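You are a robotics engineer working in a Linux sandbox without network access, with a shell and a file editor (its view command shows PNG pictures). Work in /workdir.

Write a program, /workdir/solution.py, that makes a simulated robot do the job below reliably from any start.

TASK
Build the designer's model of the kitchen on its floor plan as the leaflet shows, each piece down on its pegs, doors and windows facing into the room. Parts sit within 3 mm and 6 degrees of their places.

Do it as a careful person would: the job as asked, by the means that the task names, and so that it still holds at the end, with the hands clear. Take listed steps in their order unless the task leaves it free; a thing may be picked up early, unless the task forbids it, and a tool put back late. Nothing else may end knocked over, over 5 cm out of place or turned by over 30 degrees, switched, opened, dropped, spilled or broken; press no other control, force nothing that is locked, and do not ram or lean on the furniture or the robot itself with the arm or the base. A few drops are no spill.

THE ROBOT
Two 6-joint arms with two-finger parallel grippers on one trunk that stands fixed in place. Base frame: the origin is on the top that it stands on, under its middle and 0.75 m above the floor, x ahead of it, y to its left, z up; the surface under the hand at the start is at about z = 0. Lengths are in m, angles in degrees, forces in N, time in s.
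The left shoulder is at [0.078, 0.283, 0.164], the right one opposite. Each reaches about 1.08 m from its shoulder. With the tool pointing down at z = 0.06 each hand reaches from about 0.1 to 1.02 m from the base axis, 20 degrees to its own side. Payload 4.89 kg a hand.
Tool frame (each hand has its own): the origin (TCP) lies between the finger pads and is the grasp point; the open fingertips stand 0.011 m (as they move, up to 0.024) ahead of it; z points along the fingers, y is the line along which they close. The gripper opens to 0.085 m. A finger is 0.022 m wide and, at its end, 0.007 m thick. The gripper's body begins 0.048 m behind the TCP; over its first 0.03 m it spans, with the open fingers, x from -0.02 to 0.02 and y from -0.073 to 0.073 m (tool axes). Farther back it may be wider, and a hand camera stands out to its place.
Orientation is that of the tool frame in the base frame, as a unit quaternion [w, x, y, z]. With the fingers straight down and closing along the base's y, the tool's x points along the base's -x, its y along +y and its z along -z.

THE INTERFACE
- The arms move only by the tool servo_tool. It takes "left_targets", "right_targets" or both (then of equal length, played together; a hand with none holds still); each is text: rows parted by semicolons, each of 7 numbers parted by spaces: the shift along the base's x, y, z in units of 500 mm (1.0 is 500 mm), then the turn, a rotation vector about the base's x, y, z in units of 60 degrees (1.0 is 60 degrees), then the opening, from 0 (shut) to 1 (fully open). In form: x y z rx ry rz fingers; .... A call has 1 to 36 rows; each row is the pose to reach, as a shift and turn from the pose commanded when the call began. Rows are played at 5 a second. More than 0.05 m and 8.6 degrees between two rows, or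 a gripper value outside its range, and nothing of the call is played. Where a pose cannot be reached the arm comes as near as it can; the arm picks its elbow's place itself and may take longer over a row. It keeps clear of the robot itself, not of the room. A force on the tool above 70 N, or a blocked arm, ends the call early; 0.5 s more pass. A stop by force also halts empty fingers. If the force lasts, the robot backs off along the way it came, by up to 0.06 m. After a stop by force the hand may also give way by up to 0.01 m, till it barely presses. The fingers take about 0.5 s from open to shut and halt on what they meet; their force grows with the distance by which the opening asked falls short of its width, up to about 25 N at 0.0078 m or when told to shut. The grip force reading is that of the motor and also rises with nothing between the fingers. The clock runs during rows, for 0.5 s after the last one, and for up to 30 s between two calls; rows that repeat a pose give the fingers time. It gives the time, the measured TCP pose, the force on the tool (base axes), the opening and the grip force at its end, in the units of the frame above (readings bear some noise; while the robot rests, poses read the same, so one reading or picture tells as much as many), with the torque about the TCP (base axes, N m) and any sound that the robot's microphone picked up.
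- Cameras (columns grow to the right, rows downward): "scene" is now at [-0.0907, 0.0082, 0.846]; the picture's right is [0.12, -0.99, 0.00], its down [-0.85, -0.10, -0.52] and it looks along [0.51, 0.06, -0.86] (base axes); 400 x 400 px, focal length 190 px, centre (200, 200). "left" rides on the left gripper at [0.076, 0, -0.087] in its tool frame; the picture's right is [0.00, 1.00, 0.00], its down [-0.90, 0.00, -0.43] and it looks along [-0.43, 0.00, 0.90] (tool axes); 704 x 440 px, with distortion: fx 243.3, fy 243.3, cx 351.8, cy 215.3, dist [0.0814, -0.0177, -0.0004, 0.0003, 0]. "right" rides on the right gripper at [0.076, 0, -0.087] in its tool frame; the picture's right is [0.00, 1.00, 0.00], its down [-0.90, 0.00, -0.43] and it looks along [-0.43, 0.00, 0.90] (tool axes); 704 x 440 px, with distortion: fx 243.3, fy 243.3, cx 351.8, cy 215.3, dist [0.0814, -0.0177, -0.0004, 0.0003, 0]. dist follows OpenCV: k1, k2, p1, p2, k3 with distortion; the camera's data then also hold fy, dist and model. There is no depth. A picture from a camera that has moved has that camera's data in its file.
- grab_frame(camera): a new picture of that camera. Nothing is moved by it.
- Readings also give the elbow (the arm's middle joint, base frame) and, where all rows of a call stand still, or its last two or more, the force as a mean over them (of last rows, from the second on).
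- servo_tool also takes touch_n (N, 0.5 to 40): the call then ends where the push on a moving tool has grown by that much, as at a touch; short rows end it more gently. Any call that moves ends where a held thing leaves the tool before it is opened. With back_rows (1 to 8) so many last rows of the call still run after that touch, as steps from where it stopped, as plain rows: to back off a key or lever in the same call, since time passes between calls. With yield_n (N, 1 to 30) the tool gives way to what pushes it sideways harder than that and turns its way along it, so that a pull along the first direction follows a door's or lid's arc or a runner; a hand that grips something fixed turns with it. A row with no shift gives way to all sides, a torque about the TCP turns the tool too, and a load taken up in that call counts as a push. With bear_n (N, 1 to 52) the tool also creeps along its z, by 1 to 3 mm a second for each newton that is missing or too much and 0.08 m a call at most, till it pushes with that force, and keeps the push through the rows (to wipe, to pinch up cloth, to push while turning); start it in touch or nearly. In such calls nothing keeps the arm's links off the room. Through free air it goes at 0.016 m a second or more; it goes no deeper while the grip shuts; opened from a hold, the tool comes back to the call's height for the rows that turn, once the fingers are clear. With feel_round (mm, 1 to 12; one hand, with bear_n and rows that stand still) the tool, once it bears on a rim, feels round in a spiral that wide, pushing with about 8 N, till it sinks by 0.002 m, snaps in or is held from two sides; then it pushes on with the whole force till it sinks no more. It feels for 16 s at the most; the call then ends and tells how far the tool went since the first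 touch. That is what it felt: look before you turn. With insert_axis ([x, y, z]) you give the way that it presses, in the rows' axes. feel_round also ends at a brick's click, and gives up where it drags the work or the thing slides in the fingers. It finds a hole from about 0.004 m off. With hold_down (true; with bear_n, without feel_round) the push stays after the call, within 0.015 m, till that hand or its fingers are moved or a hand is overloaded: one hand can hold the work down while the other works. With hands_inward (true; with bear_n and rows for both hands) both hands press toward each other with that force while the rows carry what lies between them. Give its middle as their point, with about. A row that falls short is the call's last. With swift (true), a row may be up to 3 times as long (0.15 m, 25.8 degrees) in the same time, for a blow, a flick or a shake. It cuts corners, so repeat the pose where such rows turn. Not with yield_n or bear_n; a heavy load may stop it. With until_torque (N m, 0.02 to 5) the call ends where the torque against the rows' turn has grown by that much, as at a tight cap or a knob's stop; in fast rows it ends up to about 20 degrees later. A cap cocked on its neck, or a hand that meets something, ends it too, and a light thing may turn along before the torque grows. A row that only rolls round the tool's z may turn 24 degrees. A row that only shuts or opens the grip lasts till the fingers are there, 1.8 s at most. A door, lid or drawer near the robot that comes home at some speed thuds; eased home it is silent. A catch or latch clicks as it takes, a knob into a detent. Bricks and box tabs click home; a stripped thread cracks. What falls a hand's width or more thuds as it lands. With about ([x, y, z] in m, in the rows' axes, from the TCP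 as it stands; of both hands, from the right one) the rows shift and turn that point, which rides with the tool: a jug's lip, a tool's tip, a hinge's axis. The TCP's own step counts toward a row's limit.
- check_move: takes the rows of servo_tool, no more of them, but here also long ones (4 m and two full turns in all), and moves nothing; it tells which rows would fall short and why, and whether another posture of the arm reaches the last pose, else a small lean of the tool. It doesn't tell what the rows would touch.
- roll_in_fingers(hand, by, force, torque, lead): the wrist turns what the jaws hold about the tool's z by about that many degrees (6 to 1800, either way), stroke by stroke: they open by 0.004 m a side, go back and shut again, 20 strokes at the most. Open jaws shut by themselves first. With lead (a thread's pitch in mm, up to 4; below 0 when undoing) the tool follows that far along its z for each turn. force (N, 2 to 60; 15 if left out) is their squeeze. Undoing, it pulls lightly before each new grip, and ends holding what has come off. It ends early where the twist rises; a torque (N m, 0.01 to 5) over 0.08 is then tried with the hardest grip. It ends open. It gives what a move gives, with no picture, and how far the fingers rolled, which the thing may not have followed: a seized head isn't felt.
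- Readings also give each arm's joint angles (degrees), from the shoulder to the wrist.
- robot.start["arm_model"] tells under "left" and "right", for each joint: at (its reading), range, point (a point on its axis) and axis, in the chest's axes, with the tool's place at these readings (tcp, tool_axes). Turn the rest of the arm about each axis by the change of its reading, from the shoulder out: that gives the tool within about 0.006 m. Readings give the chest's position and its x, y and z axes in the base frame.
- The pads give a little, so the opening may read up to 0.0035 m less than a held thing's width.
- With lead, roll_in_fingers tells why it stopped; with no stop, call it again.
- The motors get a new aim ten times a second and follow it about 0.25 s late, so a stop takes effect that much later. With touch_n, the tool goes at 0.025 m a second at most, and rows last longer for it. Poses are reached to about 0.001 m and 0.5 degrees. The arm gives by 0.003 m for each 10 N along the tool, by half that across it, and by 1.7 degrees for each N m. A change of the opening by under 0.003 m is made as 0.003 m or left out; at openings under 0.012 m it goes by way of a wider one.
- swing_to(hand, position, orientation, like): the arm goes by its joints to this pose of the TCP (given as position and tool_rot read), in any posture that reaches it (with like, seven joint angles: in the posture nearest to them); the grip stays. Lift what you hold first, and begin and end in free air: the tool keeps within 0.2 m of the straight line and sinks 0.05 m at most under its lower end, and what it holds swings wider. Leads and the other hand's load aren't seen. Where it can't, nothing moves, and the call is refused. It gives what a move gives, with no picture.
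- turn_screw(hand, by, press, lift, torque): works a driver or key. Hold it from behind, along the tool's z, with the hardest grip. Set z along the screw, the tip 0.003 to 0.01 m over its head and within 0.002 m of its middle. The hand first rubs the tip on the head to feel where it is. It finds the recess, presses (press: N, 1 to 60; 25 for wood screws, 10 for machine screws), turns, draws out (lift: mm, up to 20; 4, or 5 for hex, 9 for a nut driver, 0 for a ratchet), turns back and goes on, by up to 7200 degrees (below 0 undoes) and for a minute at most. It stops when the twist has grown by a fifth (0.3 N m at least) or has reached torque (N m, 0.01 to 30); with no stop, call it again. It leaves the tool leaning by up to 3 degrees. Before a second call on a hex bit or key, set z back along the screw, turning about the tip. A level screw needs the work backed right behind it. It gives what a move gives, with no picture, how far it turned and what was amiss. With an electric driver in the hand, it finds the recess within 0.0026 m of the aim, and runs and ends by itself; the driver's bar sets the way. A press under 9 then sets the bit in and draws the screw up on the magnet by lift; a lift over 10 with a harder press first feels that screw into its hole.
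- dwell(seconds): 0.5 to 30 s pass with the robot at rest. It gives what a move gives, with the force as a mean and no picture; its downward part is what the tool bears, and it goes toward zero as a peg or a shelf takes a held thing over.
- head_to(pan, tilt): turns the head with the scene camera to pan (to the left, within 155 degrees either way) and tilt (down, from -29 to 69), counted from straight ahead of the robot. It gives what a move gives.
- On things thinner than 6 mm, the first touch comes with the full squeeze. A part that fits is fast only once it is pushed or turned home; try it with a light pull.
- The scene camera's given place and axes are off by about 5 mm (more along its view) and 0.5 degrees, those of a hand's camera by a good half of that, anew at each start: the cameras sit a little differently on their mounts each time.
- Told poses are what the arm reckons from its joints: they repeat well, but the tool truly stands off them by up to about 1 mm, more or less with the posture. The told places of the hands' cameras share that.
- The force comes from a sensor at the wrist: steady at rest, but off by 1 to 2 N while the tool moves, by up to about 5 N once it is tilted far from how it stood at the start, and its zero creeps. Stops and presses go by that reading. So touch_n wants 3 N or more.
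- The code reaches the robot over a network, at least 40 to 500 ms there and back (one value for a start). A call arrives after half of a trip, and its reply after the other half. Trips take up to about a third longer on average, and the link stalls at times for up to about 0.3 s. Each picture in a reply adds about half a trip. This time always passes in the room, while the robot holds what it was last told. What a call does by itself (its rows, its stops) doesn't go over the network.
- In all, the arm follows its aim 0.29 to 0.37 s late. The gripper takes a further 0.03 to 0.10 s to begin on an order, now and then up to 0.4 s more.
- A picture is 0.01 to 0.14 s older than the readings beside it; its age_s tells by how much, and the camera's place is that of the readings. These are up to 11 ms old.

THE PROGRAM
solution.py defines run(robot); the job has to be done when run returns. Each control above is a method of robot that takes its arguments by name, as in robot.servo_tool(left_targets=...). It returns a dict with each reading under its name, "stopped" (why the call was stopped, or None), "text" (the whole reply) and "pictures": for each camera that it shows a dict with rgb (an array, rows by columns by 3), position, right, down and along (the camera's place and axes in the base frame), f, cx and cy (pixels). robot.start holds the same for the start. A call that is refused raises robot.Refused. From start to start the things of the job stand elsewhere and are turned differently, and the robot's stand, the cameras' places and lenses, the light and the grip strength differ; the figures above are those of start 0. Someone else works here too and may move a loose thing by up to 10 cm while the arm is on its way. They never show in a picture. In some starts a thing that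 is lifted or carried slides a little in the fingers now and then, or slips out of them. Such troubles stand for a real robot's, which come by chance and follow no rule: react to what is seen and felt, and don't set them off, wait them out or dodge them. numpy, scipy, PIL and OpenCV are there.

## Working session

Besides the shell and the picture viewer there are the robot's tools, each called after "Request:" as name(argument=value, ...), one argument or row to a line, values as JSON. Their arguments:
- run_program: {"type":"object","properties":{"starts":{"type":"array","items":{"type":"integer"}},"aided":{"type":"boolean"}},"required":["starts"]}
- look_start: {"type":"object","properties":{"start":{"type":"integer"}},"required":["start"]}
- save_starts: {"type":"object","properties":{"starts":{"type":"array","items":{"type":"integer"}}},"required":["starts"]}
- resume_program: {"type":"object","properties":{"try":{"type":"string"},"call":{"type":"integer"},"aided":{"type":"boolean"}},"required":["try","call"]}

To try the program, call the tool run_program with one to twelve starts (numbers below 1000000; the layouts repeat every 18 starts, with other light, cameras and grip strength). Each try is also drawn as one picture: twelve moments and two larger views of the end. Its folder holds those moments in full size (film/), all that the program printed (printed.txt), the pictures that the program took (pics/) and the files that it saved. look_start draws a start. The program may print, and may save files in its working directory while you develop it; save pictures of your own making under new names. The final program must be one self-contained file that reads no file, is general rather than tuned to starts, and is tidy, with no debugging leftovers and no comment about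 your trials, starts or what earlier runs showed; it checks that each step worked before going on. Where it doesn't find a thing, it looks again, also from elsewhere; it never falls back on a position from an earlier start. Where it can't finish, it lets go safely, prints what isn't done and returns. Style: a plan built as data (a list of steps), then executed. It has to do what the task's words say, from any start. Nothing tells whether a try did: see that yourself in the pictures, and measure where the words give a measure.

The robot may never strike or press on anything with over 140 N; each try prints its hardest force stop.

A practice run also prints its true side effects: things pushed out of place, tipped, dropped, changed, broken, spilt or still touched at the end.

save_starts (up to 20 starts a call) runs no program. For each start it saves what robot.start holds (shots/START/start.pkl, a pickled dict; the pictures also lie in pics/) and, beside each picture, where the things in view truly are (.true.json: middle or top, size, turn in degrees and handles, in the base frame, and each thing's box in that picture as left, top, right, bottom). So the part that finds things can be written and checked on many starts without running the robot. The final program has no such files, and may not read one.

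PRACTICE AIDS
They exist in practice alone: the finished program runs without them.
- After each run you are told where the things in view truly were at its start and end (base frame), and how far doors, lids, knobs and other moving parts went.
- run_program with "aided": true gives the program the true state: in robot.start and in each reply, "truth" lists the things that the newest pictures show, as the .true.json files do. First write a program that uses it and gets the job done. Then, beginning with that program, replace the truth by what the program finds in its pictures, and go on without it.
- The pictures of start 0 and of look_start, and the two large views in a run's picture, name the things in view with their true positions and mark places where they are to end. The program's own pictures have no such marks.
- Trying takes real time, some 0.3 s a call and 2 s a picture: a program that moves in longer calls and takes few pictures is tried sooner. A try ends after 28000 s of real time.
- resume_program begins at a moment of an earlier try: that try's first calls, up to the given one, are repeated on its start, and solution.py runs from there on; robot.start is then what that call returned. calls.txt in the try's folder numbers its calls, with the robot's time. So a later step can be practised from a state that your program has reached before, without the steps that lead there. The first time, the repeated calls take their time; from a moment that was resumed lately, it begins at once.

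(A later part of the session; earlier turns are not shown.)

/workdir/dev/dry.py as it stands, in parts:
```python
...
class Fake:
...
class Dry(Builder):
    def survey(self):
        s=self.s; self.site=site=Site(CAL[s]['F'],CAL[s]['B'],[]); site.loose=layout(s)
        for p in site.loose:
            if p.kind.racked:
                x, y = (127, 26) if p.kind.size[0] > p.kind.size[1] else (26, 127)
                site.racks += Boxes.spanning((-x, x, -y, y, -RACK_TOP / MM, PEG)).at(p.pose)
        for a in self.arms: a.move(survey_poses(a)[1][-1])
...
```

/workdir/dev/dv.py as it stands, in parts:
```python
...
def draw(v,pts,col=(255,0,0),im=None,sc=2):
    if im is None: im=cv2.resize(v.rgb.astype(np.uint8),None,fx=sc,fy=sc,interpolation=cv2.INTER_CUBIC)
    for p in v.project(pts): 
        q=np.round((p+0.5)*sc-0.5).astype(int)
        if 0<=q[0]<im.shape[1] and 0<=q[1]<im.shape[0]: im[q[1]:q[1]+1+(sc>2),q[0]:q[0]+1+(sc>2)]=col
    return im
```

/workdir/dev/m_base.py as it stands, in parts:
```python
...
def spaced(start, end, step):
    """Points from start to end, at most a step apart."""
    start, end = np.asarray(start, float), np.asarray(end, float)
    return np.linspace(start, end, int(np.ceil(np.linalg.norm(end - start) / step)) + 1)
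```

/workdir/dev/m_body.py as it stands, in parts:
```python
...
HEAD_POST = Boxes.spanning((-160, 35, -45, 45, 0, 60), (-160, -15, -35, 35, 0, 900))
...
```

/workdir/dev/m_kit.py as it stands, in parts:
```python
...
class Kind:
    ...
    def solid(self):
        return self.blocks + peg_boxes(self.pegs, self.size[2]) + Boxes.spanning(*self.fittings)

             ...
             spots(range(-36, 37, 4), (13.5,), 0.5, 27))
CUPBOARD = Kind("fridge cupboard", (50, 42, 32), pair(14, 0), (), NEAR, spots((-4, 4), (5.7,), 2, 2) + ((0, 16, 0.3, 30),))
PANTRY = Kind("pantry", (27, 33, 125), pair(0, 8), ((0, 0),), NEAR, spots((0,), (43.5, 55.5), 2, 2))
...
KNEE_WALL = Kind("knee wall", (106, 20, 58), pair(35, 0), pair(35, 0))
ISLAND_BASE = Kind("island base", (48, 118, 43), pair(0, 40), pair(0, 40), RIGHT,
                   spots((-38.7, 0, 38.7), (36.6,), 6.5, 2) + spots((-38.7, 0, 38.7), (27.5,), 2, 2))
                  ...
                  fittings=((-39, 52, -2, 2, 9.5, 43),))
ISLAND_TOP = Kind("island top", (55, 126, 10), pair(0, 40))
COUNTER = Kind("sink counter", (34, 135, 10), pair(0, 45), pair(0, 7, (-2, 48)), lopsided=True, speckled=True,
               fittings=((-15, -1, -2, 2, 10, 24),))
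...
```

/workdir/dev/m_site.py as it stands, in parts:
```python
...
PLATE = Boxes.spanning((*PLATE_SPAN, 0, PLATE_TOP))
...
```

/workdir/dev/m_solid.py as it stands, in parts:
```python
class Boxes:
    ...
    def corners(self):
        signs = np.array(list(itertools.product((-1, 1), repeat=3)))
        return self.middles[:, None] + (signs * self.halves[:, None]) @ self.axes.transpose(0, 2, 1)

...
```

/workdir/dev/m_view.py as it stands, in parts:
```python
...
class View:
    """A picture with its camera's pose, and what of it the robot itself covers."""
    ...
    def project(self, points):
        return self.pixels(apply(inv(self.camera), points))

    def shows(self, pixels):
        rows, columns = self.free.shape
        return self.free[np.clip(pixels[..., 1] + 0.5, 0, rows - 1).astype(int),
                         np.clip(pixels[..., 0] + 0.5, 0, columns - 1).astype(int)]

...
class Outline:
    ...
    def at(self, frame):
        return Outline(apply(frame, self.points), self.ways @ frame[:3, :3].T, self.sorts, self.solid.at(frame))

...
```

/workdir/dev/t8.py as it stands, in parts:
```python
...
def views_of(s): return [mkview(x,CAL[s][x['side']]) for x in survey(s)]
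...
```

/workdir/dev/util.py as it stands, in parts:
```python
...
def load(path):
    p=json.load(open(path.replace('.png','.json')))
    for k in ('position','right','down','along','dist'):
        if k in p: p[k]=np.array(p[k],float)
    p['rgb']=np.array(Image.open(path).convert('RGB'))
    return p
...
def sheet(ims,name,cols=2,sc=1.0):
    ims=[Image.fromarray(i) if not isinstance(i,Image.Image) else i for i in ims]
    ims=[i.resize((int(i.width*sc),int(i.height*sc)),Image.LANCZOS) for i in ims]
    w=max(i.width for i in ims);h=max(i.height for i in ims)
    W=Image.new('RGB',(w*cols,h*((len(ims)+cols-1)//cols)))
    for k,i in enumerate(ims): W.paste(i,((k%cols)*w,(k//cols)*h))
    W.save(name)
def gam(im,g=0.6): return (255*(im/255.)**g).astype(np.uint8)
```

```bash
cd /workdir/dev; cat dry.py rp.py dv.py build.sh dryall.sh; ls . ../runs ../shots | head -150
```

```text
from t8 import *
import t24, traceback, copy
KD={st.kind.name:st.kind for st in PLAN}
def layout(s):
    P=[Piece(KD[p.kind.name],p.pose,faced=True) for p in t24.pieces_of(s)]
    if s==2: P.append(Piece(PANTRY,flat_pose(0.253,0.151,0.0335,-173)@pose((0,0,0),turn(90*Y))@pose(-PANTRY.middle),tumbled=True))
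    if s==5: P.append(Piece(PANTRY,flat_pose(0.355,-0.577,0,30)))
    if s==11: P.append(Piece(CROWN,flat_pose(-0.04,-0.299,0,-22)))
    if s==14: P.append(Piece(COUNTER,[flat_pose(*t['centre'][:2],0,t['yaw']) for k,t in truth(survey(s)).items() if 'counter' in k[0]][0]))
    if s==16:
        p=[q for q in P if q.kind is PATIO_WALL][0].pose; P.append(Piece(WINDOW_WALL,p@pose((0.05,0,0))))
    return P
class Fake:
    class Refused(Exception): pass
    def __init__(s):
        s.start=pickle.load(open('shots/0/start.pkl','rb')); s.r=dict(s.start); s.t=0; s.shut={}
    def servo_tool(s,left_targets=None,right_targets=None,**o):
        side='left' if left_targets else 'right'; rows=np.array([r.split() for r in (left_targets or right_targets).split(';')],float)
        assert len(rows)<=36
        d=np.diff(np.vstack([np.zeros(6),rows[:,:6]]),axis=0); assert np.linalg.norm(d[:,:3],axis=1).max()<=0.1
        R=Rotation.from_rotvec(np.radians(60*np.vstack([np.zeros(3),rows[:,3:6]]))); assert np.degrees((R[1:]*R[:-1].inv()).magnitude()).max()<8.6
        T=tool_of(s.r,side); T=pose(T[:3,3]+rows[-1,:3]*0.5,turn(rows[-1,3:6]*60)@T[:3,:3]); q=Rotation.from_matrix(T[:3,:3]).as_quat()
        s.r=dict(s.r); s.r[side+'_position']=T[:3,3]; s.r[side+'_tool_rot']=[q[3],*q[:3]]; s.r[side+'_width']=max(rows[-1,6]*0.085,s.shut.get(side,0) if rows[-1,6]==0 else 0)
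        s.t+=len(rows)/5+0.8; return s.r
class Dummy: pass
def look(self):
    v=Dummy(); v.eye=apply(self.tool,CAMERA_AT); self.robot.t+=0.5; return v
Arm.look=look
Site.note=lambda s,v:None
class Dry(Builder):
    def survey(self):
        s=self.s; self.site=site=Site(CAL[s]['F'],CAL[s]['B'],[]); site.loose=layout(s)
        for p in site.loose:
            if p.kind.racked:
                x, y = (127, 26) if p.kind.size[0] > p.kind.size[1] else (26, 127)
                site.racks += Boxes.spanning((-x, x, -y, y, -RACK_TOP / MM, PEG)).at(p.pose)
        for a in self.arms: a.move(survey_poses(a)[1][-1])
    def face(self,p): pass
    def confirm(self,a,p): pass
    def sight_load(self,arm,w): return Fit(arm.tool@arm.load.hold,None,1,100)
    def check(self,a,s): return True
    def watch(self,arm):
        r=super().watch(arm)
        if not r: print('   no watch')
        return r
    def pick(self,p,t):
        self.robot.shut[t.arm.side]=t.grip.width; g=t.grip
        lean=lambda f:np.degrees(np.arccos(np.clip(-(f@g.tool)[2,2],-1,1)))
        m=g.merit(p.kind,(p.pose,t.goal))
        if VERB or (m<0.3 and p.kind is not HUTCH_WALL) or t.opening-g.width<0.009 or t.arm.shoulder[1]*p.middle[1]<0: print('  ',p.kind.name,t.arm.side,'w%.0f o%.0f'%(g.width/MM,t.opening/MM),'contact',(g.contact/MM).round(),'spread %.1f'%(g.spread/MM),'lean %.0f %.0f'%(lean(p.pose),lean(t.goal)),'merit %.2f'%m,'park',[k for k,q in enumerate(t.arm.other.parks) if q is t.park],'shun',len(self.shunned))
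        super().pick(p,t)
import dv; dv.TRIES=2
VERB='-v' in sys.argv
if __name__=='__main__':
  for s in [int(a) for a in sys.argv[1:] if a!='-v']:
    rb=Fake(); b=Dry(rb); b.s=s; b.hints=[]; t0=time.time(); print('layout',s,flush=True)
    try:
        b.survey(); b.clear_plate()
        for st in PLAN:
            t1=time.time(); b.carry_out(st)
            if time.time()-t1>8: print('     slow',st.kind.name,round(time.time()-t1),flush=True)
    except (GivingUp,Trouble) as e: print('  FAILED',e)
    print('  cpu',round(time.time()-t0),'robot',round(rb.t),flush=True)
from dv import *
import util
KD={st.kind.name:st.kind for st in PLAN}
def r1(v,k=1): return np.round(np.asarray(v,float),k).tolist()
class Run:
    def __init__(s,name):
        s.dir=glob.glob(f'/workdir/runs/{name}')[0]; s.log=pickle.load(open(s.dir+'/log.pkl','rb'))
        s.files=sorted([f for f in glob.glob(s.dir+'/pics/*.png') if not os.path.basename(f).startswith('000')],key=lambda f:int(os.path.basename(f).split('_')[0]))
        s.pics=[e for e in s.log if e[0]=='pic']; s.start=pickle.load(open('/workdir/shots/0/start.pkl','rb')); s.next=0
    class Refused(Exception): pass
    def grab_frame(s,camera):
        f=s.files[s.next]; assert camera in f,(f,camera); s.next+=1; return dict(pictures={camera:util.load(f)})
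    def events(s,*names): return [e for e in s.log if e[0] in names]
    def view(s,i):
        _,cam,truth,arms=s.pics[i]; b=Builder(s); s.next=i
        for a in b.arms: a.reading,a.mount=arms[a.side]
        return [a for a in b.arms if a.side==cam][0].look()
    def truth(s,i): return s.pics[i][2]
    def restore(s,e):
        d=e[1]; b=Builder(s); s.next=d['pic']; site=b.site=Site(d['floor'],np.eye(4),[])
        site.leaflet=Boxes(**d['leaflet']); site.racks=Boxes(**d['racks']); site.built=tuple(PLAN[i] for i in d['built'])
        site.loose=[Piece(KD[n],p,tumbled=t) for n,p,t in d['loose']]
        for a in b.arms:
            x=d['arms'][a.side]; a.reading,a.aim,a.mount,a.opening=x['reading'],x['aim'],x['mount'],x['opening']
            if x['load']:
                l=x['load']; a.load=Load(Piece(KD[l['name']],np.eye(4)),Transfer(a,Grip(**l['grip']),np.eye(4),l['goal'],0,0,None),l['hold'])
        b.by={a.side:a for a in b.arms}
        return b
def overlay(v,items,centre,half=90,sc=4,g=1.0):
    c=np.clip(v.project(centre[None])[0].astype(int),half,np.array(v.rgb.shape[1::-1])-half); x0,y0=c-half
    im=cv2.resize(gam(v.rgb[y0:y0+2*half,x0:x0+2*half].clip(0,255),g),None,fx=sc,fy=sc,interpolation=cv2.INTER_CUBIC)
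    for pts,col in items:
        for p in v.project(pts):
            q=np.round((p-[x0,y0]+0.5)*sc-0.5).astype(int)
            if 0<=q[0]<im.shape[1] and 0<=q[1]<im.shape[0]: im[q[1]:q[1]+2,q[0]:q[0]+2]=col
    return im
def seen_pts(outline,v,frame,others): return apply(frame,outline.points[outline.seen(v,frame,others)])
import sys,pickle,glob,time,os
sys.path.insert(0,'/workdir/dev')
from util import sheet,gam,Image
MODS=[m for m in ['base','solid','body','view','kit','floor','face','detect','arm','plan','grip','site','work'] if os.path.exists(f'/workdir/dev/m_{m}.py')]
exec(compile(''.join(open(f'/workdir/dev/m_{m}.py').read() for m in MODS),'sol','exec'),globals())
SH={'left':np.array([0.06,0.42,0.164]),'right':np.array([0.06,-0.42,0.164])}
def tool_of(r,side):
    q=r[side+'_tool_rot']; return pose(r[side+'_position'],Rotation.from_quat([*q[1:],q[0]]).as_matrix())
def survey(s): return pickle.load(open(f'/workdir/runs/{"007" if s<9 else "008"}_start{s}/survey.pkl','rb'))
def mkview(x,mount=np.zeros(6)):
    r=x['r'];side=x['side'];other='left' if side=='right' else 'right'
    cov=[hand_at(tool_of(r,side),r[side+'_width'])[:-2].grown(0.001),hand_at(tool_of(r,other),r[other+'_width'])]+[posture_for(SH[k],tool_of(r,k)).links for k in SH]
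    v=View(x['pic'],mount,cov); v.side=side; return v
def truth(o):
    d={}
    for x in o:
        for t in x['truth'] or []: d[(t['name'].replace('model ',''),tuple(t['centre']))]=t
    return d
def draw(v,pts,col=(255,0,0),im=None,sc=2):
    if im is None: im=cv2.resize(v.rgb.astype(np.uint8),None,fx=sc,fy=sc,interpolation=cv2.INTER_CUBIC)
    for p in v.project(pts): 
        q=np.round((p+0.5)*sc-0.5).astype(int)
        if 0<=q[0]<im.shape[1] and 0<=q[1]<im.shape[0]: im[q[1]:q[1]+1+(sc>2),q[0]:q[0]+1+(sc>2)]=col
    return im
#!/bin/bash
# usage: build.sh [extra files]; concatenates the modules into solution.py
cd /workdir/dev
cat $(for m in base solid body view kit floor face detect arm plan grip site work; do [ -f m_$m.py ] && echo m_$m.py; done) "$@" > ../solution.py
python -c "import ast;ast.parse(open('/workdir/solution.py').read())"
cd /workdir
timeout 1500 python dev/dry.py 0 1 2 3 4 5 6 7 8 > /tmp/d0.txt 2>&1 &
timeout 1500 python dev/dry.py 9 10 11 12 13 14 15 16 17 > /tmp/d1.txt 2>&1; wait
cat /tmp/d0.txt /tmp/d1.txt | tr -s ' ' | cut -c1-150
.:
P0.pkl
build.sh
cal.pkl
cand0.pkl
cand1.pkl
cand10.pkl
cand11.pkl
cand12.pkl
cand13.pkl
cand14.pkl
cand15.pkl
cand16.pkl
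cand17.pkl
cand2.pkl
cand3.pkl
cand4.pkl
cand5.pkl
cand6.pkl
cand7.pkl
cand8.pkl
cand9.pkl
dry.py
dryall.sh
dv.py
ex1.py
ex2.py
ex3.py
faces.pkl
found0.pkl
found1.pkl
found10.pkl
found11.pkl
found12.pkl
found13.pkl
found14.pkl
found15.pkl
found16.pkl
found17.pkl
found2.pkl
found3.pkl
found4.pkl
found5.pkl
found6.pkl
found7.pkl
found8.pkl
found9.pkl
m_arm.py
m_base.py
m_body.py
m_detect.py
m_face.py
m_floor.py
m_grip.py
m_kit.py
m_plan.py
m_site.py
m_solid.py
m_view.py
m_work.py
mlib.py
rp.py
t1.py
t10.py
t11.py
t12.py
t13.py
t14.py
t15.py
t16.py
t17.py
t18.py
t2.py
t20.py
t21.py
t22.py
t23.py
t24.py
t25.py
t26.py
t27.py
t28.py
t29.py
t3.py
t30.py
t31.py
t32.py
t33.py
t34.py
t4.py
t5.py
t6.py
t7.py
t8.py
t9.py
util.py
x_close.py
x_known.py
x_log.py
x_peg.py
x_peg2.py
x_survey.py

../runs:
002_start1
003_start0
004_start0
005_start0
006_start11
007_start0
007_start1
007_start2
007_start3
007_start4
007_start5
007_start6
007_start7
007_start8
008_start10
008_start11
008_start12
008_start13
008_start14
008_start15
008_start16
008_start17
008_start9
009_start0
010_start0
011_start0
012_start0
013_start0
014_start0
014_start10

../shots:
0
1
10
11
12
13
14
15
16
17
2
3
4
5
```

View /workdir/start0/pics/000_scene.png

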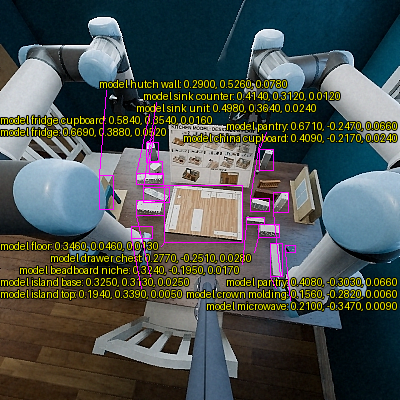

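```bash
cd /workdir; cat dev/t30.py dev/t24.py dev/t8.py dev/t22.py dev/util.py | head -150; ls runs/014_start0; cat /tmp/d1.txt | tail -5; python - <<'E'
import pickle
s=pickle.load(open('shots/0/start.pkl','rb'))
print(s['arm_model']['left'])
E
```

```text
from dry import *
def why(room,tool):
    arm=room.arm; posture=arm.posture(tool)
    if posture is None: return None
    moving, inner = posture.upper + posture.fore + posture.wrist, posture.foot + posture.upper
    carried = (room.hand + room.load).at(tool)
    return round(posture.heading),round(posture.twist),(np.array([inner.gap(posture.wrist),moving.gap(room.things),inner.gap(room.hand.at(tool)),inner.gap(room.load.at(tool)), moving.gap(room.other_links), moving.gap(room.other_hand),room.other_links.gap(carried), carried.gap(room.other_hand)])/MM).round()
if __name__=='__main__':
  rb=Fake(); b=Dry(rb); b.s=int(sys.argv[1]); b.survey(); site=b.site
  K=KD[sys.argv[2]]
  p=[q for q in site.loose if q.kind is K][0]; th=site.things(p); print(p.pose[:3,3],yaw_of(p.pose))
  G=sorted(grips_for(K,(0,0,1)),key=lambda g:-g.merit(K,(p.pose,p.pose))); a=min(b.arms,key=lambda a:np.linalg.norm(a.shoulder-p.middle)); seen=set()
  for g in G:
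    T=p.pose@g.tool; key=tuple(T[:3,:3].round(2).ravel())
    if key in seen: continue
    seen.add(key)
    print('%.2f'%g.merit(K,(p.pose,p.pose)),(g.contact/MM).round(),T[:3,2].round(2),hand_fits(T,(g.width,g.width+0.016),th+BOUNDS),[why(Room(a,th,a.other.parks[0],K.solid.at(inv(g.tool)),g.width),shifted(T,r*Z)) for r in (0,0.035)])
from t21 import *
from t14 import closeviews
KD={k.name:k for k in KINDS}
def face_pic(piece, normal, view, others, scale=2.0):
    half = np.multiply(piece.kind.size, MM / 2)
    up = Y if normal[2] else Z
    right = np.cross(up, normal)
    mg=max(2*MM, 0)
    across, along = (np.arange(-(abs(way @ half) - mg), abs(way @ half) - mg, MM / scale) for way in (right, up))
    points = apply(piece.pose, piece.kind.middle + normal * half + across[:, None] * right + along[:, None, None] * up)
    pixels = view.project(points)
    hidden = others.grown(3 * MM).hide(view.eye, points[::4, ::4].reshape(-1, 3)).reshape(points[::4, ::4].shape[:2])
    hidden = np.kron(hidden, np.ones((4, 4), bool))[:len(along), :len(across)]
    # px per mm
    J=np.stack([np.gradient(pixels,axis=1),np.gradient(pixels,axis=0)],-1)*scale
    area=np.abs(np.linalg.det(J)); big=np.linalg.norm(J,axis=(2,3))
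    res=area/np.maximum(big,1e-6)
    inner=np.minimum((abs(right@half)-np.abs(across))[None,:],(abs(up@half)-np.abs(along))[:,None])/MM
    return np.log(np.maximum(view.colours(pixels), 0) + 12), view.shows(pixels) & ~hidden & (inner*res>2.5), res
def detail(piece,n,view,others):
    N=piece.pose[:3,:3]@n
    if unit(view.eye-piece.middle-N*abs(n@np.array(piece.kind.size))*MM/2)@N<0.15: return None
    L,sh,res=face_pic(piece,n,view,others)
    sh=ndimage.binary_erosion(sh,np.ones((5,5)))
    if sh.mean()<0.15: return None
    w=sh.astype(np.float32)[...,None]
    out=[]
    for ax in (0,1):
        def sm(s):
            sig=[5,5,0]; sig[ax]=s
            return ndimage.gaussian_filter(L*w,sig)/np.maximum(ndimage.gaussian_filter(w,sig),1e-3)
        D=(sm(1)-sm(4)).mean(2)
        out.append(np.sqrt((D[sh]**2).mean()))
    return max(out),np.median(res[sh]),sh.mean()
def pieces_of(s):
    T=truth(survey(s)); P=[]
    for m,p in pickle.load(open(f'dev/found{s}.pkl','rb')):
        tt=[v for k,v in T.items() if k[0]==m and np.linalg.norm(p[:2,3]-v['centre'][:2])<0.006]
        yaw=tt[0]['yaw'] if tt and 'yaw' in tt[0] else tt[0]['turn'] if tt else -90 if 'wall' in m else None
        if yaw is not None and abs(wrap(yaw-yaw_of(p)))>90: p=p@flat_pose(0,0,0,180)
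        P.append(Piece(KD[m],p))
    return P
if __name__=='__main__':
    import collections; R=collections.defaultdict(list)
    def go(P,V,fx,tag):
        for q in P:
            if q.kind.front is None: continue
            oth=fx+solid_of(o for o in P if o is not q)
            for v in nearest_views(V,q.middle,9):
                st=q.pose; x,C,ms=fit_outline(q.kind.outline,[v],lambda x,_:nudged(st,x),[MM,MM,MM,.1,.1,.5],(2,1.5),oth)
                if share_hit(ms)<0.6: continue
                for sg in (1,-1):
                    d=detail(Piece(q.kind,nudged(st,x)),sg*np.array(q.kind.front,float),v,oth)
                    if d: R[q.kind.name].append((sg,*d,tag))
    for s in range(18): go(pieces_of(s),views_of(s),fixed(s),s)
    go(pieces_of(0),[c[3] for c in closeviews()],fixed(0),-1)
    pickle.dump(dict(R),open('/tmp/R.pkl','wb'))
from dv import *
CAL=pickle.load(open('dev/cal.pkl','rb'))
def views_of(s): return [mkview(x,CAL[s][x['side']]) for x in survey(s)]
def ortho(views,z,xs,ys):
    G=np.stack(list(np.meshgrid(xs,ys,indexing='ij'))+[np.full((len(xs),len(ys)),z)],-1).astype(np.float32)
    st=[]
    for v in views:
        px=v.project(G); c=v.colours(px,cv2.INTER_LINEAR); c[~v.shows(px)]=np.nan; st.append(c)
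    return np.nan_to_num(np.nanmedian(st,0))
if __name__=='__main__':
    ims=[]
    for s in (0,2,5,11,13,15):
        V=views_of(s); ims.append(gam(ortho(V,0,np.arange(1.0,-0.2,-0.0025),np.arange(0.85,-0.85,-0.0025)),0.7))
    sheet(ims,'/tmp/a.png',2)
from t21 import *
if __name__=='__main__':
  for s in map(int,sys.argv[1:]):
    o=survey(s); V=views_of(s); T=truth(o); t0=time.time(); fx=fixed(s)
    res=pickle.load(open(f'dev/cand{s}.pkl','rb')); line=[]; out={}
    C=[]
    for k in KINDS: C+=[q for q in (Piece(k,p) for sc,p in res[k.name]) if not q.overlaps(fx)][:14]
    ch=choose_pieces(C,[st.kind for st in PLAN],V,fx)
    for k in KINDS:
        tt=[v for kk,v in T.items() if kk[0]==k.name]
        good=lambda q:bool(tt) and min(np.linalg.norm(q.pose[:2,3]-t['centre'][:2]) for t in tt)<0.003
        mine=[q for q in ch if q.kind is k]; rest=sorted([q for q in C if q.kind is k and q not in ch and not q.overlaps(solid_of(ch))],key=lambda q:-q.share)[:1]
        line.append(k.name[:4]+':'+' '.join(('' if good(q) or not tt else '!')+'%d'%(q.share*100)+('(%.3f)'%q.sp if q.sp else '') for q in mine)+('MISS' if len(mine)<1+(k is PANTRY) else '')+''.join('/%s%d'%('*' if good(q) else '',q.share*100) for q in rest if q.share>0.45))
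    pickle.dump([(q.kind.name,q.pose) for q in ch],open(f'dev/found{s}.pkl','wb'))
    print(s,round(time.time()-t0),'|'.join(line),flush=True)
import numpy as np, cv2, json, pickle
from PIL import Image
def load(path):
    p=json.load(open(path.replace('.png','.json')))
    for k in ('position','right','down','along','dist'):
        if k in p: p[k]=np.array(p[k],float)
    p['rgb']=np.array(Image.open(path).convert('RGB'))
    return p
def K(p): return np.array([[p['f'],0,p['cx']],[0,p.get('fy',p['f']),p['cy']],[0,0,1.]])
def Rm(p):
    R=np.array([p['right'],p['down'],p['along']]); u,s,v=np.linalg.svd(R); return u@v
def ray(p,uv):
    uv=np.array(uv,float).reshape(-1,1,2)
    n=cv2.undistortPoints(uv,K(p),p.get('dist',np.zeros(5))).reshape(-1,2)
    return np.c_[n,np.ones(len(n))]@Rm(p)
def onz(p,uv,z):
    d=ray(p,uv); t=(z-p['position'][2])/d[:,2]; return p['position']+d*t[:,None]
def proj(p,X):
    X=np.array(X,float).reshape(-1,3); c=(X-p['position'])@Rm(p).T
    return cv2.projectPoints(c,np.zeros(3),np.zeros(3),K(p),p.get('dist',np.zeros(5)))[0].reshape(-1,2)
def tri(obs):
    A=np.zeros((3,3));b=np.zeros(3)
    for p,uv in obs:
        d=ray(p,uv)[0]; d/=np.linalg.norm(d); M=np.eye(3)-np.outer(d,d); A+=M;b+=M@p['position']
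    return np.linalg.solve(A,b)
def sheet(ims,name,cols=2,sc=1.0):
    ims=[Image.fromarray(i) if not isinstance(i,Image.Image) else i for i in ims]
    ims=[i.resize((int(i.width*sc),int(i.height*sc)),Image.LANCZOS) for i in ims]
    w=max(i.width for i in ims);h=max(i.height for i in ims)
    W=Image.new('RGB',(w*cols,h*((len(ims)+cols-1)//cols)))
    for k,i in enumerate(ims): W.paste(i,((k%cols)*w,(k//cols)*h))
    W.save(name)
def gam(im,g=0.6): return (255*(im/255.)**g).astype(np.uint8)
calls.txt
film
film.png
log.pkl
pics
printed.txt
solution.py
  File "sol", line 1742, in withdraw
  File "sol", line 1060, in move
  File "sol", line 1030, in between
  File "sol", line 1022, in yaw_and_lean
TypeError: 'NoneType' object is not subscriptable
{'at': [-7.67, -5.43, 0.0, 93.06, 87.71, 89.93, -7.66], 'range': [[-170.0, 170.0], [-95.0, 112.0], [0.0, 0.0], [2.0, 164.0], [-66.0, 273.0], [-170.0, 170.0], [-175.0, 175.0]], 'point': [[0.06, 0.42, 0.0], [0.0784, 0.2832, 0.0], [0.0784, 0.2832, 0.0], [0.0211, 0.4077, 0.4231], [0.4093, 0.46, 0.4393], [0.4262, 0.3341, 0.4393], [0.5254, 0.3473, 0.3394]], 'axis': [[0.0, 0.0, -1.0], [-0.1334, 0.9911, 0.0], [0.0, 0.0, 0.0], [-0.1334, 0.9911, 0.0], [0.1334, -0.9911, 0.0], [0.9911, 0.1334, 0.0013], [-0.0015, 0.001, 1.0]], 'slides': [False, False, False, False, False, False, False], 'tcp': [0.5257, 0.3472, 0.1974], 'tool_axes': [[-1.0, -0.0001, -0.0015], [-0.0001, 1.0, -0.001], [0.0015, -0.001, -1.0]]}
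```

```bash
cd /workdir; cat > dev/t35.py <<'E'
from dry import *
def plan_pic(site,arms=(),sc=420,label=''):
    im=np.full((int(1.05*sc),int(1.5*sc),3),255,np.uint8)
    def px(p): return np.stack([(0.75-p[...,1])*sc,(0.85-p[...,0])*sc],-1).round().astype(np.int32)
    def boxes(B,col,th=1):
        for c in B.corners():
            h=cv2.convexHull(px(c)); 
            if th<0: cv2.fillPoly(im,[h],col)
            else: cv2.polylines(im,[h],True,col,th)
    boxes(site.leaflet,(150,150,255)); boxes(PLATE.at(site.floor),(200,150,50)); boxes(site.racks,(0,180,0)); boxes(HEAD_POST,(0,0,0))
    for p in site.loose:
        h=p.solid.corners()[...,2].max(); g=int(220-h*1400)
        boxes(p.solid,(g,g,g),-1)
    for p in site.loose: cv2.putText(im,{'island top':'top','island base':'base','sink counter':'cnt','fridge cupboard':'cup'}.get(p.kind.name,p.kind.name[:4]),tuple(px(p.middle)+[4,-4]),0,0.33,(255,0,0))
    for a in arms: cv2.circle(im,tuple(px(a.shoulder)),int(0.082*sc),(0,0,255))
    cv2.putText(im,label,(5,20),0,0.7,(0,0,0))
    return im
if __name__=='__main__':
    ims=[]
    for s in map(int,sys.argv[1:]):
        b=Dry(Fake()); b.s=s; b.survey(); ims.append(plan_pic(b.site,b.arms,label=str(s)))
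    sheet(ims,'/tmp/a.png',3)
E
python dev/t35.py 1 4 12 11 6 9 13 3 2; cat /tmp/d1.txt | tail -3
```

```text
  File "sol", line 1030, in between
  File "sol", line 1022, in yaw_and_lean
TypeError: 'NoneType' object is not subscriptable
```

View /tmp/a.png

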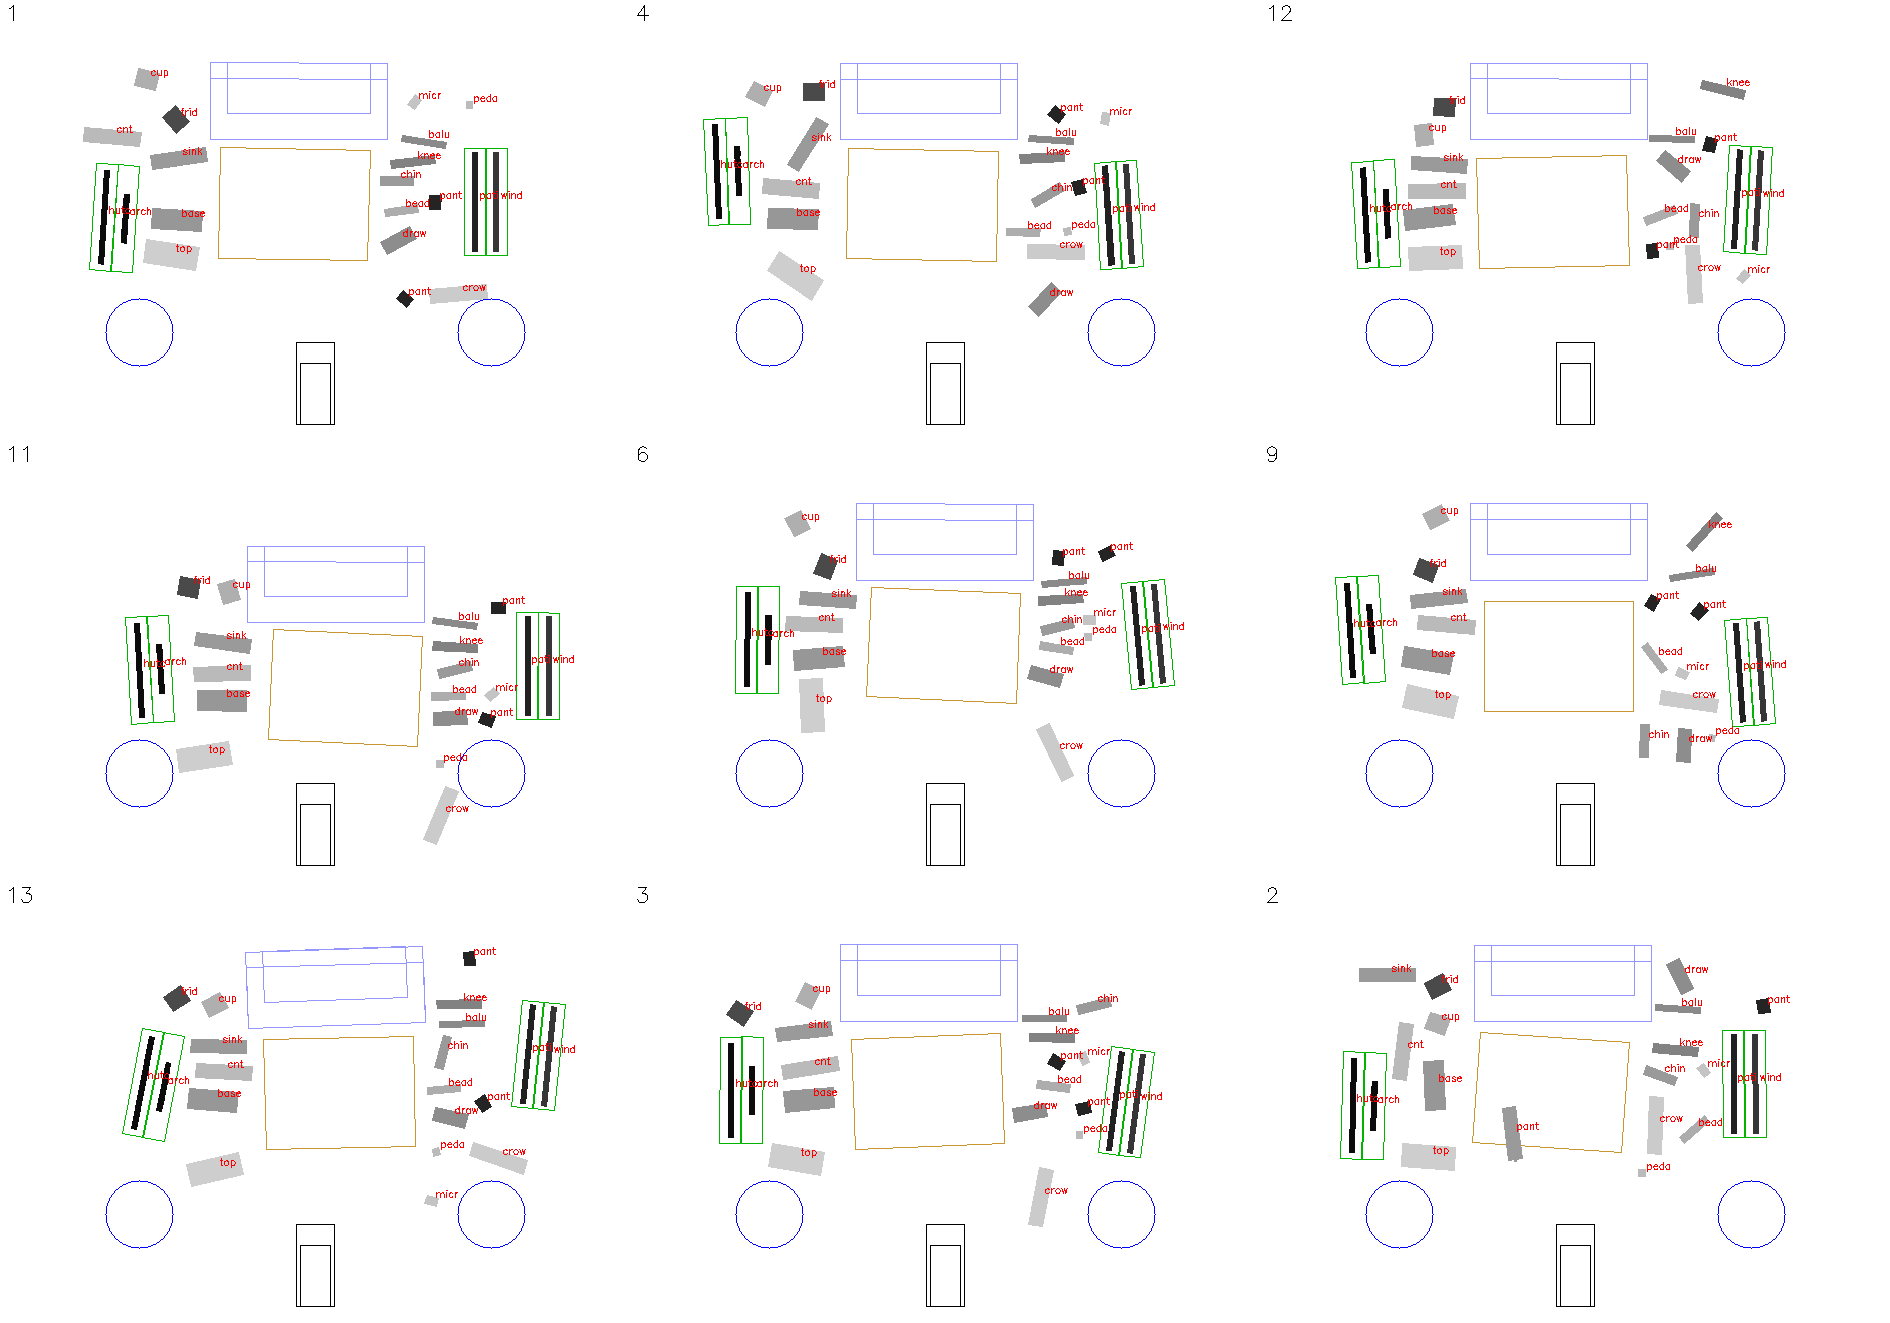

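```bash
cd /workdir; sed -i 's/moving, inner = posture.upper + posture.fore + posture.wrist/moving, inner = posture.moving/' dev/t30.py; for a in '4 island top' '1 crown molding' '12 microwave'; do set -- $a; s=$1; shift; python dev/t30.py $s "$*" | cut -c1-260 | sed 's/array//g' | tr -s ' '; done; cat /tmp/d1.txt | tail -2; ls dev/x_*; grep -l check_move dev/*.py
```

```text
[0.19434032 0.3571077 0. ] -33.76425003521926
0.67 [0. 0. 6.] [ 0. 0. -1.] True [None, (39, -163, ([-20., -61., -58., 51., 265., 626., 506., 50.]))]
0.67 [ 0. -0. 6.] [ 0. 0. -1.] True [None, (39, 17, ([-20., -61., -62., 51., 265., 626., 474., 50.]))]
0.58 [ 0. -2. 7.] [ 0.12 0.17 -0.98] True [None, None]
0.58 [0. 2. 7.] [-0.12 -0.17 -0.98] True [None, (48, 8, ([ -8., -62., -62., 51., 195., 544., 494., 50.]))]
0.58 [0. 2. 7.] [-0.12 -0.17 -0.98] True [None, (48, -172, ([ -8., -62., -53., 51., 195., 544., 509., 50.]))]
0.58 [ 0. -2. 7.] [ 0.12 0.17 -0.98] True [None, None]
0.41 [ 0. -1. 7.] [-0.21 -0.31 -0.93] True [None, (50, -174, ([ 5., -47., -45., 51., 185., 531., 509., 50.]))]
0.41 [0. 1. 7.] [ 0.21 0.31 -0.93] True [None, None]
0.41 [0. 1. 7.] [ 0.21 0.31 -0.93] True [None, None]
0.41 [ 0. -1. 7.] [-0.21 -0.31 -0.93] True [None, (50, 6, ([ 5., -47., -62., 51., 185., 531., 509., 50.]))]
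0.03 [ 0. -2. 7.] [ 0.3 0.45 -0.84] True [None, None]
0.03 [0. 2. 7.] [-0.3 -0.45 -0.84] True [(52, 4, ([ 23., 70., -51., 40., 248., 570., 517., 50.])), (52, 4, ([ 27., 28., -47., 51., 216., 550., 509., 50.]))]
0.03 [0. 2. 7.] [-0.3 -0.45 -0.84] True [(52, -176, ([ 23., 70., -12., 40., 248., 570., 517., 50.])), (52, -176, ([ 27., 28., -27., 51., 216., 550., 509., 50.]))]
0.03 [ 0. -2. 7.] [ 0.3 0.45 -0.84] True [None, None]
-0.25 [0. 2. 7.] [ 0.39 0.59 -0.71] True [None, None]
-0.25 [ 0. -2. 7.] [-0.39 -0.59 -0.71] True [(53, -177, ([ 43., 25., 5., 40., 352., 622., 517., 50.])), (53, -177, ([ 45., 49., -9., 51., 299., 595., 509., 50.]))]
-0.25 [ 0. -2. 7.] [-0.39 -0.59 -0.71] True [(53, 3, ([ 43., 25., -34., 40., 352., 622., 517., 50.])), (53, 3, ([ 45., 49., -30., 51., 299., 595., 509., 50.]))]
-0.25 [0. 2. 7.] [ 0.39 0.59 -0.71] True [None, None]
[ 0.15116686 -0.34010316 0. ] -85.67604677532603
0.69 [-0. 0. 7.] [ 0. 0. -1.] True [None, None]
0.69 [0. 0. 7.] [ 0. 0. -1.] True [None, None]
0.60 [-2. 0. 8.] [ 0.02 -0.21 -0.98] False [None, (1, -86, ([ 1., 19., -27., 18., 400., 640., 420., 50.]))]
0.60 [2. 0. 8.] [-0.02 0.21 -0.98] True [None, None]
0.60 [2. 0. 8.] [-0.02 0.21 -0.98] True [None, None]
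0.60 [-2. 0. 8.] [ 0.02 -0.21 -0.98] True [None, (1, 94, ([ 1., 19., -27., 18., 400., 640., 457., 50.]))]
0.47 [-1. 0. 9.] [-0.03 0.37 -0.93] True [None, None]
0.47 [1. 0. 9.] [ 0.03 -0.37 -0.93] False [None, (20, -107, ([ 15., 55., -3., 18., 415., 603., 407., 50.]))]
0.47 [1. 0. 9.] [ 0.03 -0.37 -0.93] True [None, (20, 73, ([ 15., 55., -3., 18., 415., 603., 441., 50.]))]
0.47 [-1. 0. 9.] [-0.03 0.37 -0.93] True [None, None]
0.17 [2. 0. 9.] [-0.04 0.54 -0.84] True [None, None]
0.17 [-2. 0. 9.] [ 0.04 -0.54 -0.84] False [(35, -125, ([ 6., -3., 20., 2., 355., 567., 400., 50.])), (35, -125, ([ 34., 31., 25., 18., 363., 562., 394., 50.]))]
0.17 [-2. 0. 9.] [ 0.04 -0.54 -0.84] False [(35, 55, ([ 6., -3., 20., 2., 355., 567., 418., 50.])), (35, 55, ([ 34., 31., 25., 18., 363., 562., 418., 50.]))]
0.17 [2. 0. 9.] [-0.04 0.54 -0.84] True [None, None]
-0.18 [-2. 0. 9.] [-0.05 0.71 -0.71] True [None, None]
-0.18 [2. 0. 9.] [ 0.05 -0.71 -0.71] False [(43, 41, ([ 38., -32., 19., 2., 306., 540., 401., 50.])), (43, 41, ([ 59., 3., 30., 18., 313., 532., 398., 50.]))]
-0.18 [2. 0. 9.] [ 0.05 -0.71 -0.71] False [(43, -139, ([ 38., -32., 19., 2., 306., 540., 401., 50.])), (43, -139, ([ 59., 3., 30., 18., 313., 532., 394., 50.]))]
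-0.18 [-2. 0. 9.] [-0.05 0.71 -0.71] True [None, None]
-0.44 [-1. 0. 9.] [-0.06 0.84 -0.54] True [None, None]
-0.44 [1. 0. 9.] [ 0.06 -0.84 -0.54] False [(49, 29, ([ 75., -43., 21., 2., 264., 523., 388., 50.])), (49, 29, ([ 89., -20., 31., 18., 266., 512., 383., 50.]))]
-0.44 [1. 0. 9.] [ 0.06 -0.84 -0.54] False [(49, -151, ([ 75., -43., 21., 2., 264., 523., 388., 50.])), (49, -151, ([ 89., -20., 31., 18., 266., 512., 383., 50.]))]
-0.44 [-1. 0. 9.] [-0.06 0.84 -0.54] False [None, None]
[ 0.19200819 -0.40000907 0. ] -134.40442845668588
0.75 [0. 0. 9.] [ 0. 0. -1.] True [None, None]
0.75 [ 0. -0. 9.] [ 0. 0. -1.] True [None, None]
0.66 [ 0. -2. 11.] [ 0.15 -0.15 -0.98] True [None, None]
0.66 [ 0. 2. 11.] [-0.15 0.15 -0.98] False [None, (-57, -168, ([ 5., -62., -42., 50., 164., 487., 570., 50.]))]
0.66 [ 0. 2. 11.] [-0.15 0.15 -0.98] False [None, (-57, 12, ([ 5., -62., -62., 50., 164., 487., 545., 50.]))]
0.66 [ 0. -2. 11.] [ 0.15 -0.15 -0.98] True [None, None]
0.65 [0. 0. 9.] [ 0. 0. -1.] True [None, None]
0.65 [-0. 0. 9.] [ 0. 0. -1.] True [None, None]
0.63 [-1. 0. 11.] [-0.15 -0.15 -0.98] False [None, (-29, -106, ([ 19., 7., -11., 50., 280., 648., 527., 50.]))]
0.63 [ 1. 0. 11.] [ 0.15 0.15 -0.98] True [None, None]
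0.63 [ 1. 0. 11.] [ 0.15 0.15 -0.98] True [None, None]
0.63 [-1. 0. 11.] [-0.15 -0.15 -0.98] False [None, (-29, 74, ([ 19., 7., -11., 50., 280., 648., 534., 50.]))]
0.55 [ 0. 1. 12.] [ 0.27 -0.26 -0.93] True [None, None]
0.55 [ 0. -1. 12.] [-0.27 0.26 -0.93] False [(-54, -171, ([ 19., 15., -11., 38., 204., 535., 583., 50.])), (-54, -171, ([ 31., -14., -21., 50., 189., 524., 582., 50.]))]
0.55 [ 0. -1. 12.] [-0.27 0.26 -0.93] False [(-54, 9, ([ 19., 15., -47., 38., 204., 535., 558., 50.])), (-54, 9, ([ 31., -14., -48., 50., 189., 524., 558., 50.]))]
0.55 [ 0. 1. 12.] [ 0.27 -0.26 -0.93] True [None, None]
0.49 [ 0. 0. 12.] [-0.26 -0.27 -0.93] False [(-14, -122, ([ 2., 12., 33., 38., 314., 649., 518., 50.])), (-14, -122, ([ 33., 43., 17., 50., 322., 646., 519., 50.]))]
0.49 [-0. 0. 12.] [ 0.26 0.27 -0.93] True [None, None]
0.49 [-0. 0. 12.] [ 0.26 0.27 -0.93] True [None, None]
0.49 [ 0. 0. 12.] [-0.26 -0.27 -0.93] False [(-14, 58, ([ 2., 12., 24., 38., 314., 649., 518., 50.])), (-14, 58, ([ 33., 43., 17., 50., 322., 646., 519., 50.]))]
0.39 [ 0. -0. 12.] [ 0.39 -0.38 -0.84] True [None, None]
0.39 [ 0. 0. 12.] [-0.39 0.38 -0.84] False [(-52, -174, ([ 45., 15., 14., 38., 295., 594., 598., 50.])), (-52, -174, ([ 61., 32., 6., 50., 256., 575., 593., 50.]))]
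0.39 [ 0. 0. 12.] [-0.39 0.38 -0.84] False [(-52, 6, ([ 45., 15., -22., 38., 295., 594., 578., 50.])), (-52, 6, ([ 61., 32., -19., 50., 256., 575., 578., 50.]))]
0.39 [ 0. -0. 12.] [ 0.39 -0.38 -0.84] True [None, None]
0.28 [ 1. 0. 12.] [ 0.38 0.39 -0.84] True [None, None]
0.28 [-1. 0. 12.] [-0.38 -0.39 -0.84] False [(-4, -136, ([ 35., 9., 35., 38., 343., 610., 503., 50.])), (-4, -136, ([ 59., 36., 46., 50., 348., 605., 503., 50.]))]
0.28 [-1. 0. 12.] [-0.38 -0.39 -0.84] False [(-4, 44, ([ 35., 9., 35., 38., 343., 610., 503., 50.])), (-4, 44, ([ 59., 36., 41., 50., 348., 605., 503., 50.]))]
0.28 [ 1. 0. 12.] [ 0.38 0.39 -0.84] True [None, None]
0.09 [ 0. 2. 13.] [ 0.51 -0.49 -0.71] True [None, None]
0.09 [ 0. -2. 13.] [-0.51 0.49 -0.71] False [(-51, 4, ([ 72., 12., 3., 38., 390., 643., 597., 50.])), (-51, 4, ([ 85., 34., 7., 50., 343., 620., 593., 50.]))]
0.09 [ 0. -2. 13.] [-0.51 0.49 -0.71] False [(-51, -176, ([ 72., 12., 35., 38., 390., 643., 599., 50.])), (-51, -176, ([ 85., 34., 29., 50., 343., 620., 593., 50.]))]
0.09 [ 0. 2. 13.] [ 0.51 -0.49 -0.71] True [None, None]
0.04 [ 2. 0. 12.] [ 0.49 0.51 -0.71] True [None, None]
0.04 [-2. 0. 12.] [-0.49 -0.51 -0.71] False [(4, -148, ([ 73., 22., 37., 38., 352., 578., 492., 50.])), (4, -148, ([ 91., 35., 50., 50., 354., 571., 490., 50.]))]
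0.04 [-2. 0. 12.] [-0.49 -0.51 -0.71] False [(4, 32, ([ 73., 22., 37., 38., 352., 578., 492., 50.])), (4, 32, ([ 91., 35., 50., 50., 354., 571., 490., 50.]))]
0.04 [ 2. 0. 12.] [ 0.49 0.51 -0.71] True [None, None]
-0.19 [ 0. 0. 12.] [ 0.6 -0.59 -0.54] True [None, None]
-0.19 [ 0. -0. 12.] [-0.6 0.59 -0.54] False [(-50, 3, ([ 99., 23., 34., 38., 459., 665., 600., 50.])), (-50, 3, ([104., 29., 35., 50., 435., 665., 594., 50.]))]
-0.19 [ 0. -0. 12.] [-0.6 0.59 -0.54] False [(-50, -177, ([ 99., 23., 37., 38., 459., 665., 600., 50.])), (-50, -177, ([104., 29., 48., 50., 435., 665., 594., 50.]))]
-0.19 [ 0. 0. 12.] [ 0.6 -0.59 -0.54] False [None, None]
-0.28 [-1. 0. 12.] [ 0.59 0.6 -0.54] True [None, None]
-0.28 [ 1. 0. 12.] [-0.59 -0.6 -0.54] False [(7, -157, ([101., 23., 36., 38., 355., 564., 490., 50.])), (7, -157, ([106., 37., 47., 50., 353., 554., 486., 50.]))]
-0.28 [ 1. 0. 12.] [-0.59 -0.6 -0.54] False [(7, 23, ([101., 23., 36., 38., 355., 564., 490., 50.])), (7, 23, ([106., 37., 47., 50., 353., 554., 486., 50.]))]
-0.28 [-1. 0. 12.] [ 0.59 0.6 -0.54] False [None, None]
  File "sol", line 1022, in yaw_and_lean
TypeError: 'NoneType' object is not subscriptable
dev/x_close.py
dev/x_known.py
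dev/x_log.py
dev/x_peg.py
dev/x_peg2.py
dev/x_survey.py
```

```bash
cd /workdir; cat > dev/t36.py <<'E'
from t8 import *
import util
def wire(B):
    return np.vstack([spaced(c[i],c[i|bit],0.004) for c in B.corners() for bit in (4,2,1) for i in range(8) if not i&bit])
W=wire(HEAD_POST)
v=View(util.load('shots/0/pics/000_scene.png')) if os.path.exists('shots/0/pics/000_scene.png') else None
ims=[gam(draw(v,W,sc=2),0.7)]
V=views_of(0)
V=sorted(V,key=lambda v:-v.shows(v.project(W)).sum())[:3]
for v in V: ims.append(gam(draw(v,W,sc=1),0.6))
sheet(ims,'/tmp/a.png',2)
E
ls shots/0/pics; python dev/t36.py
```

```text
000_left.json
000_left.png
000_left.true.json
000_right.json
000_right.png
000_right.true.json
000_scene.json
000_scene.png
000_scene.true.json
```

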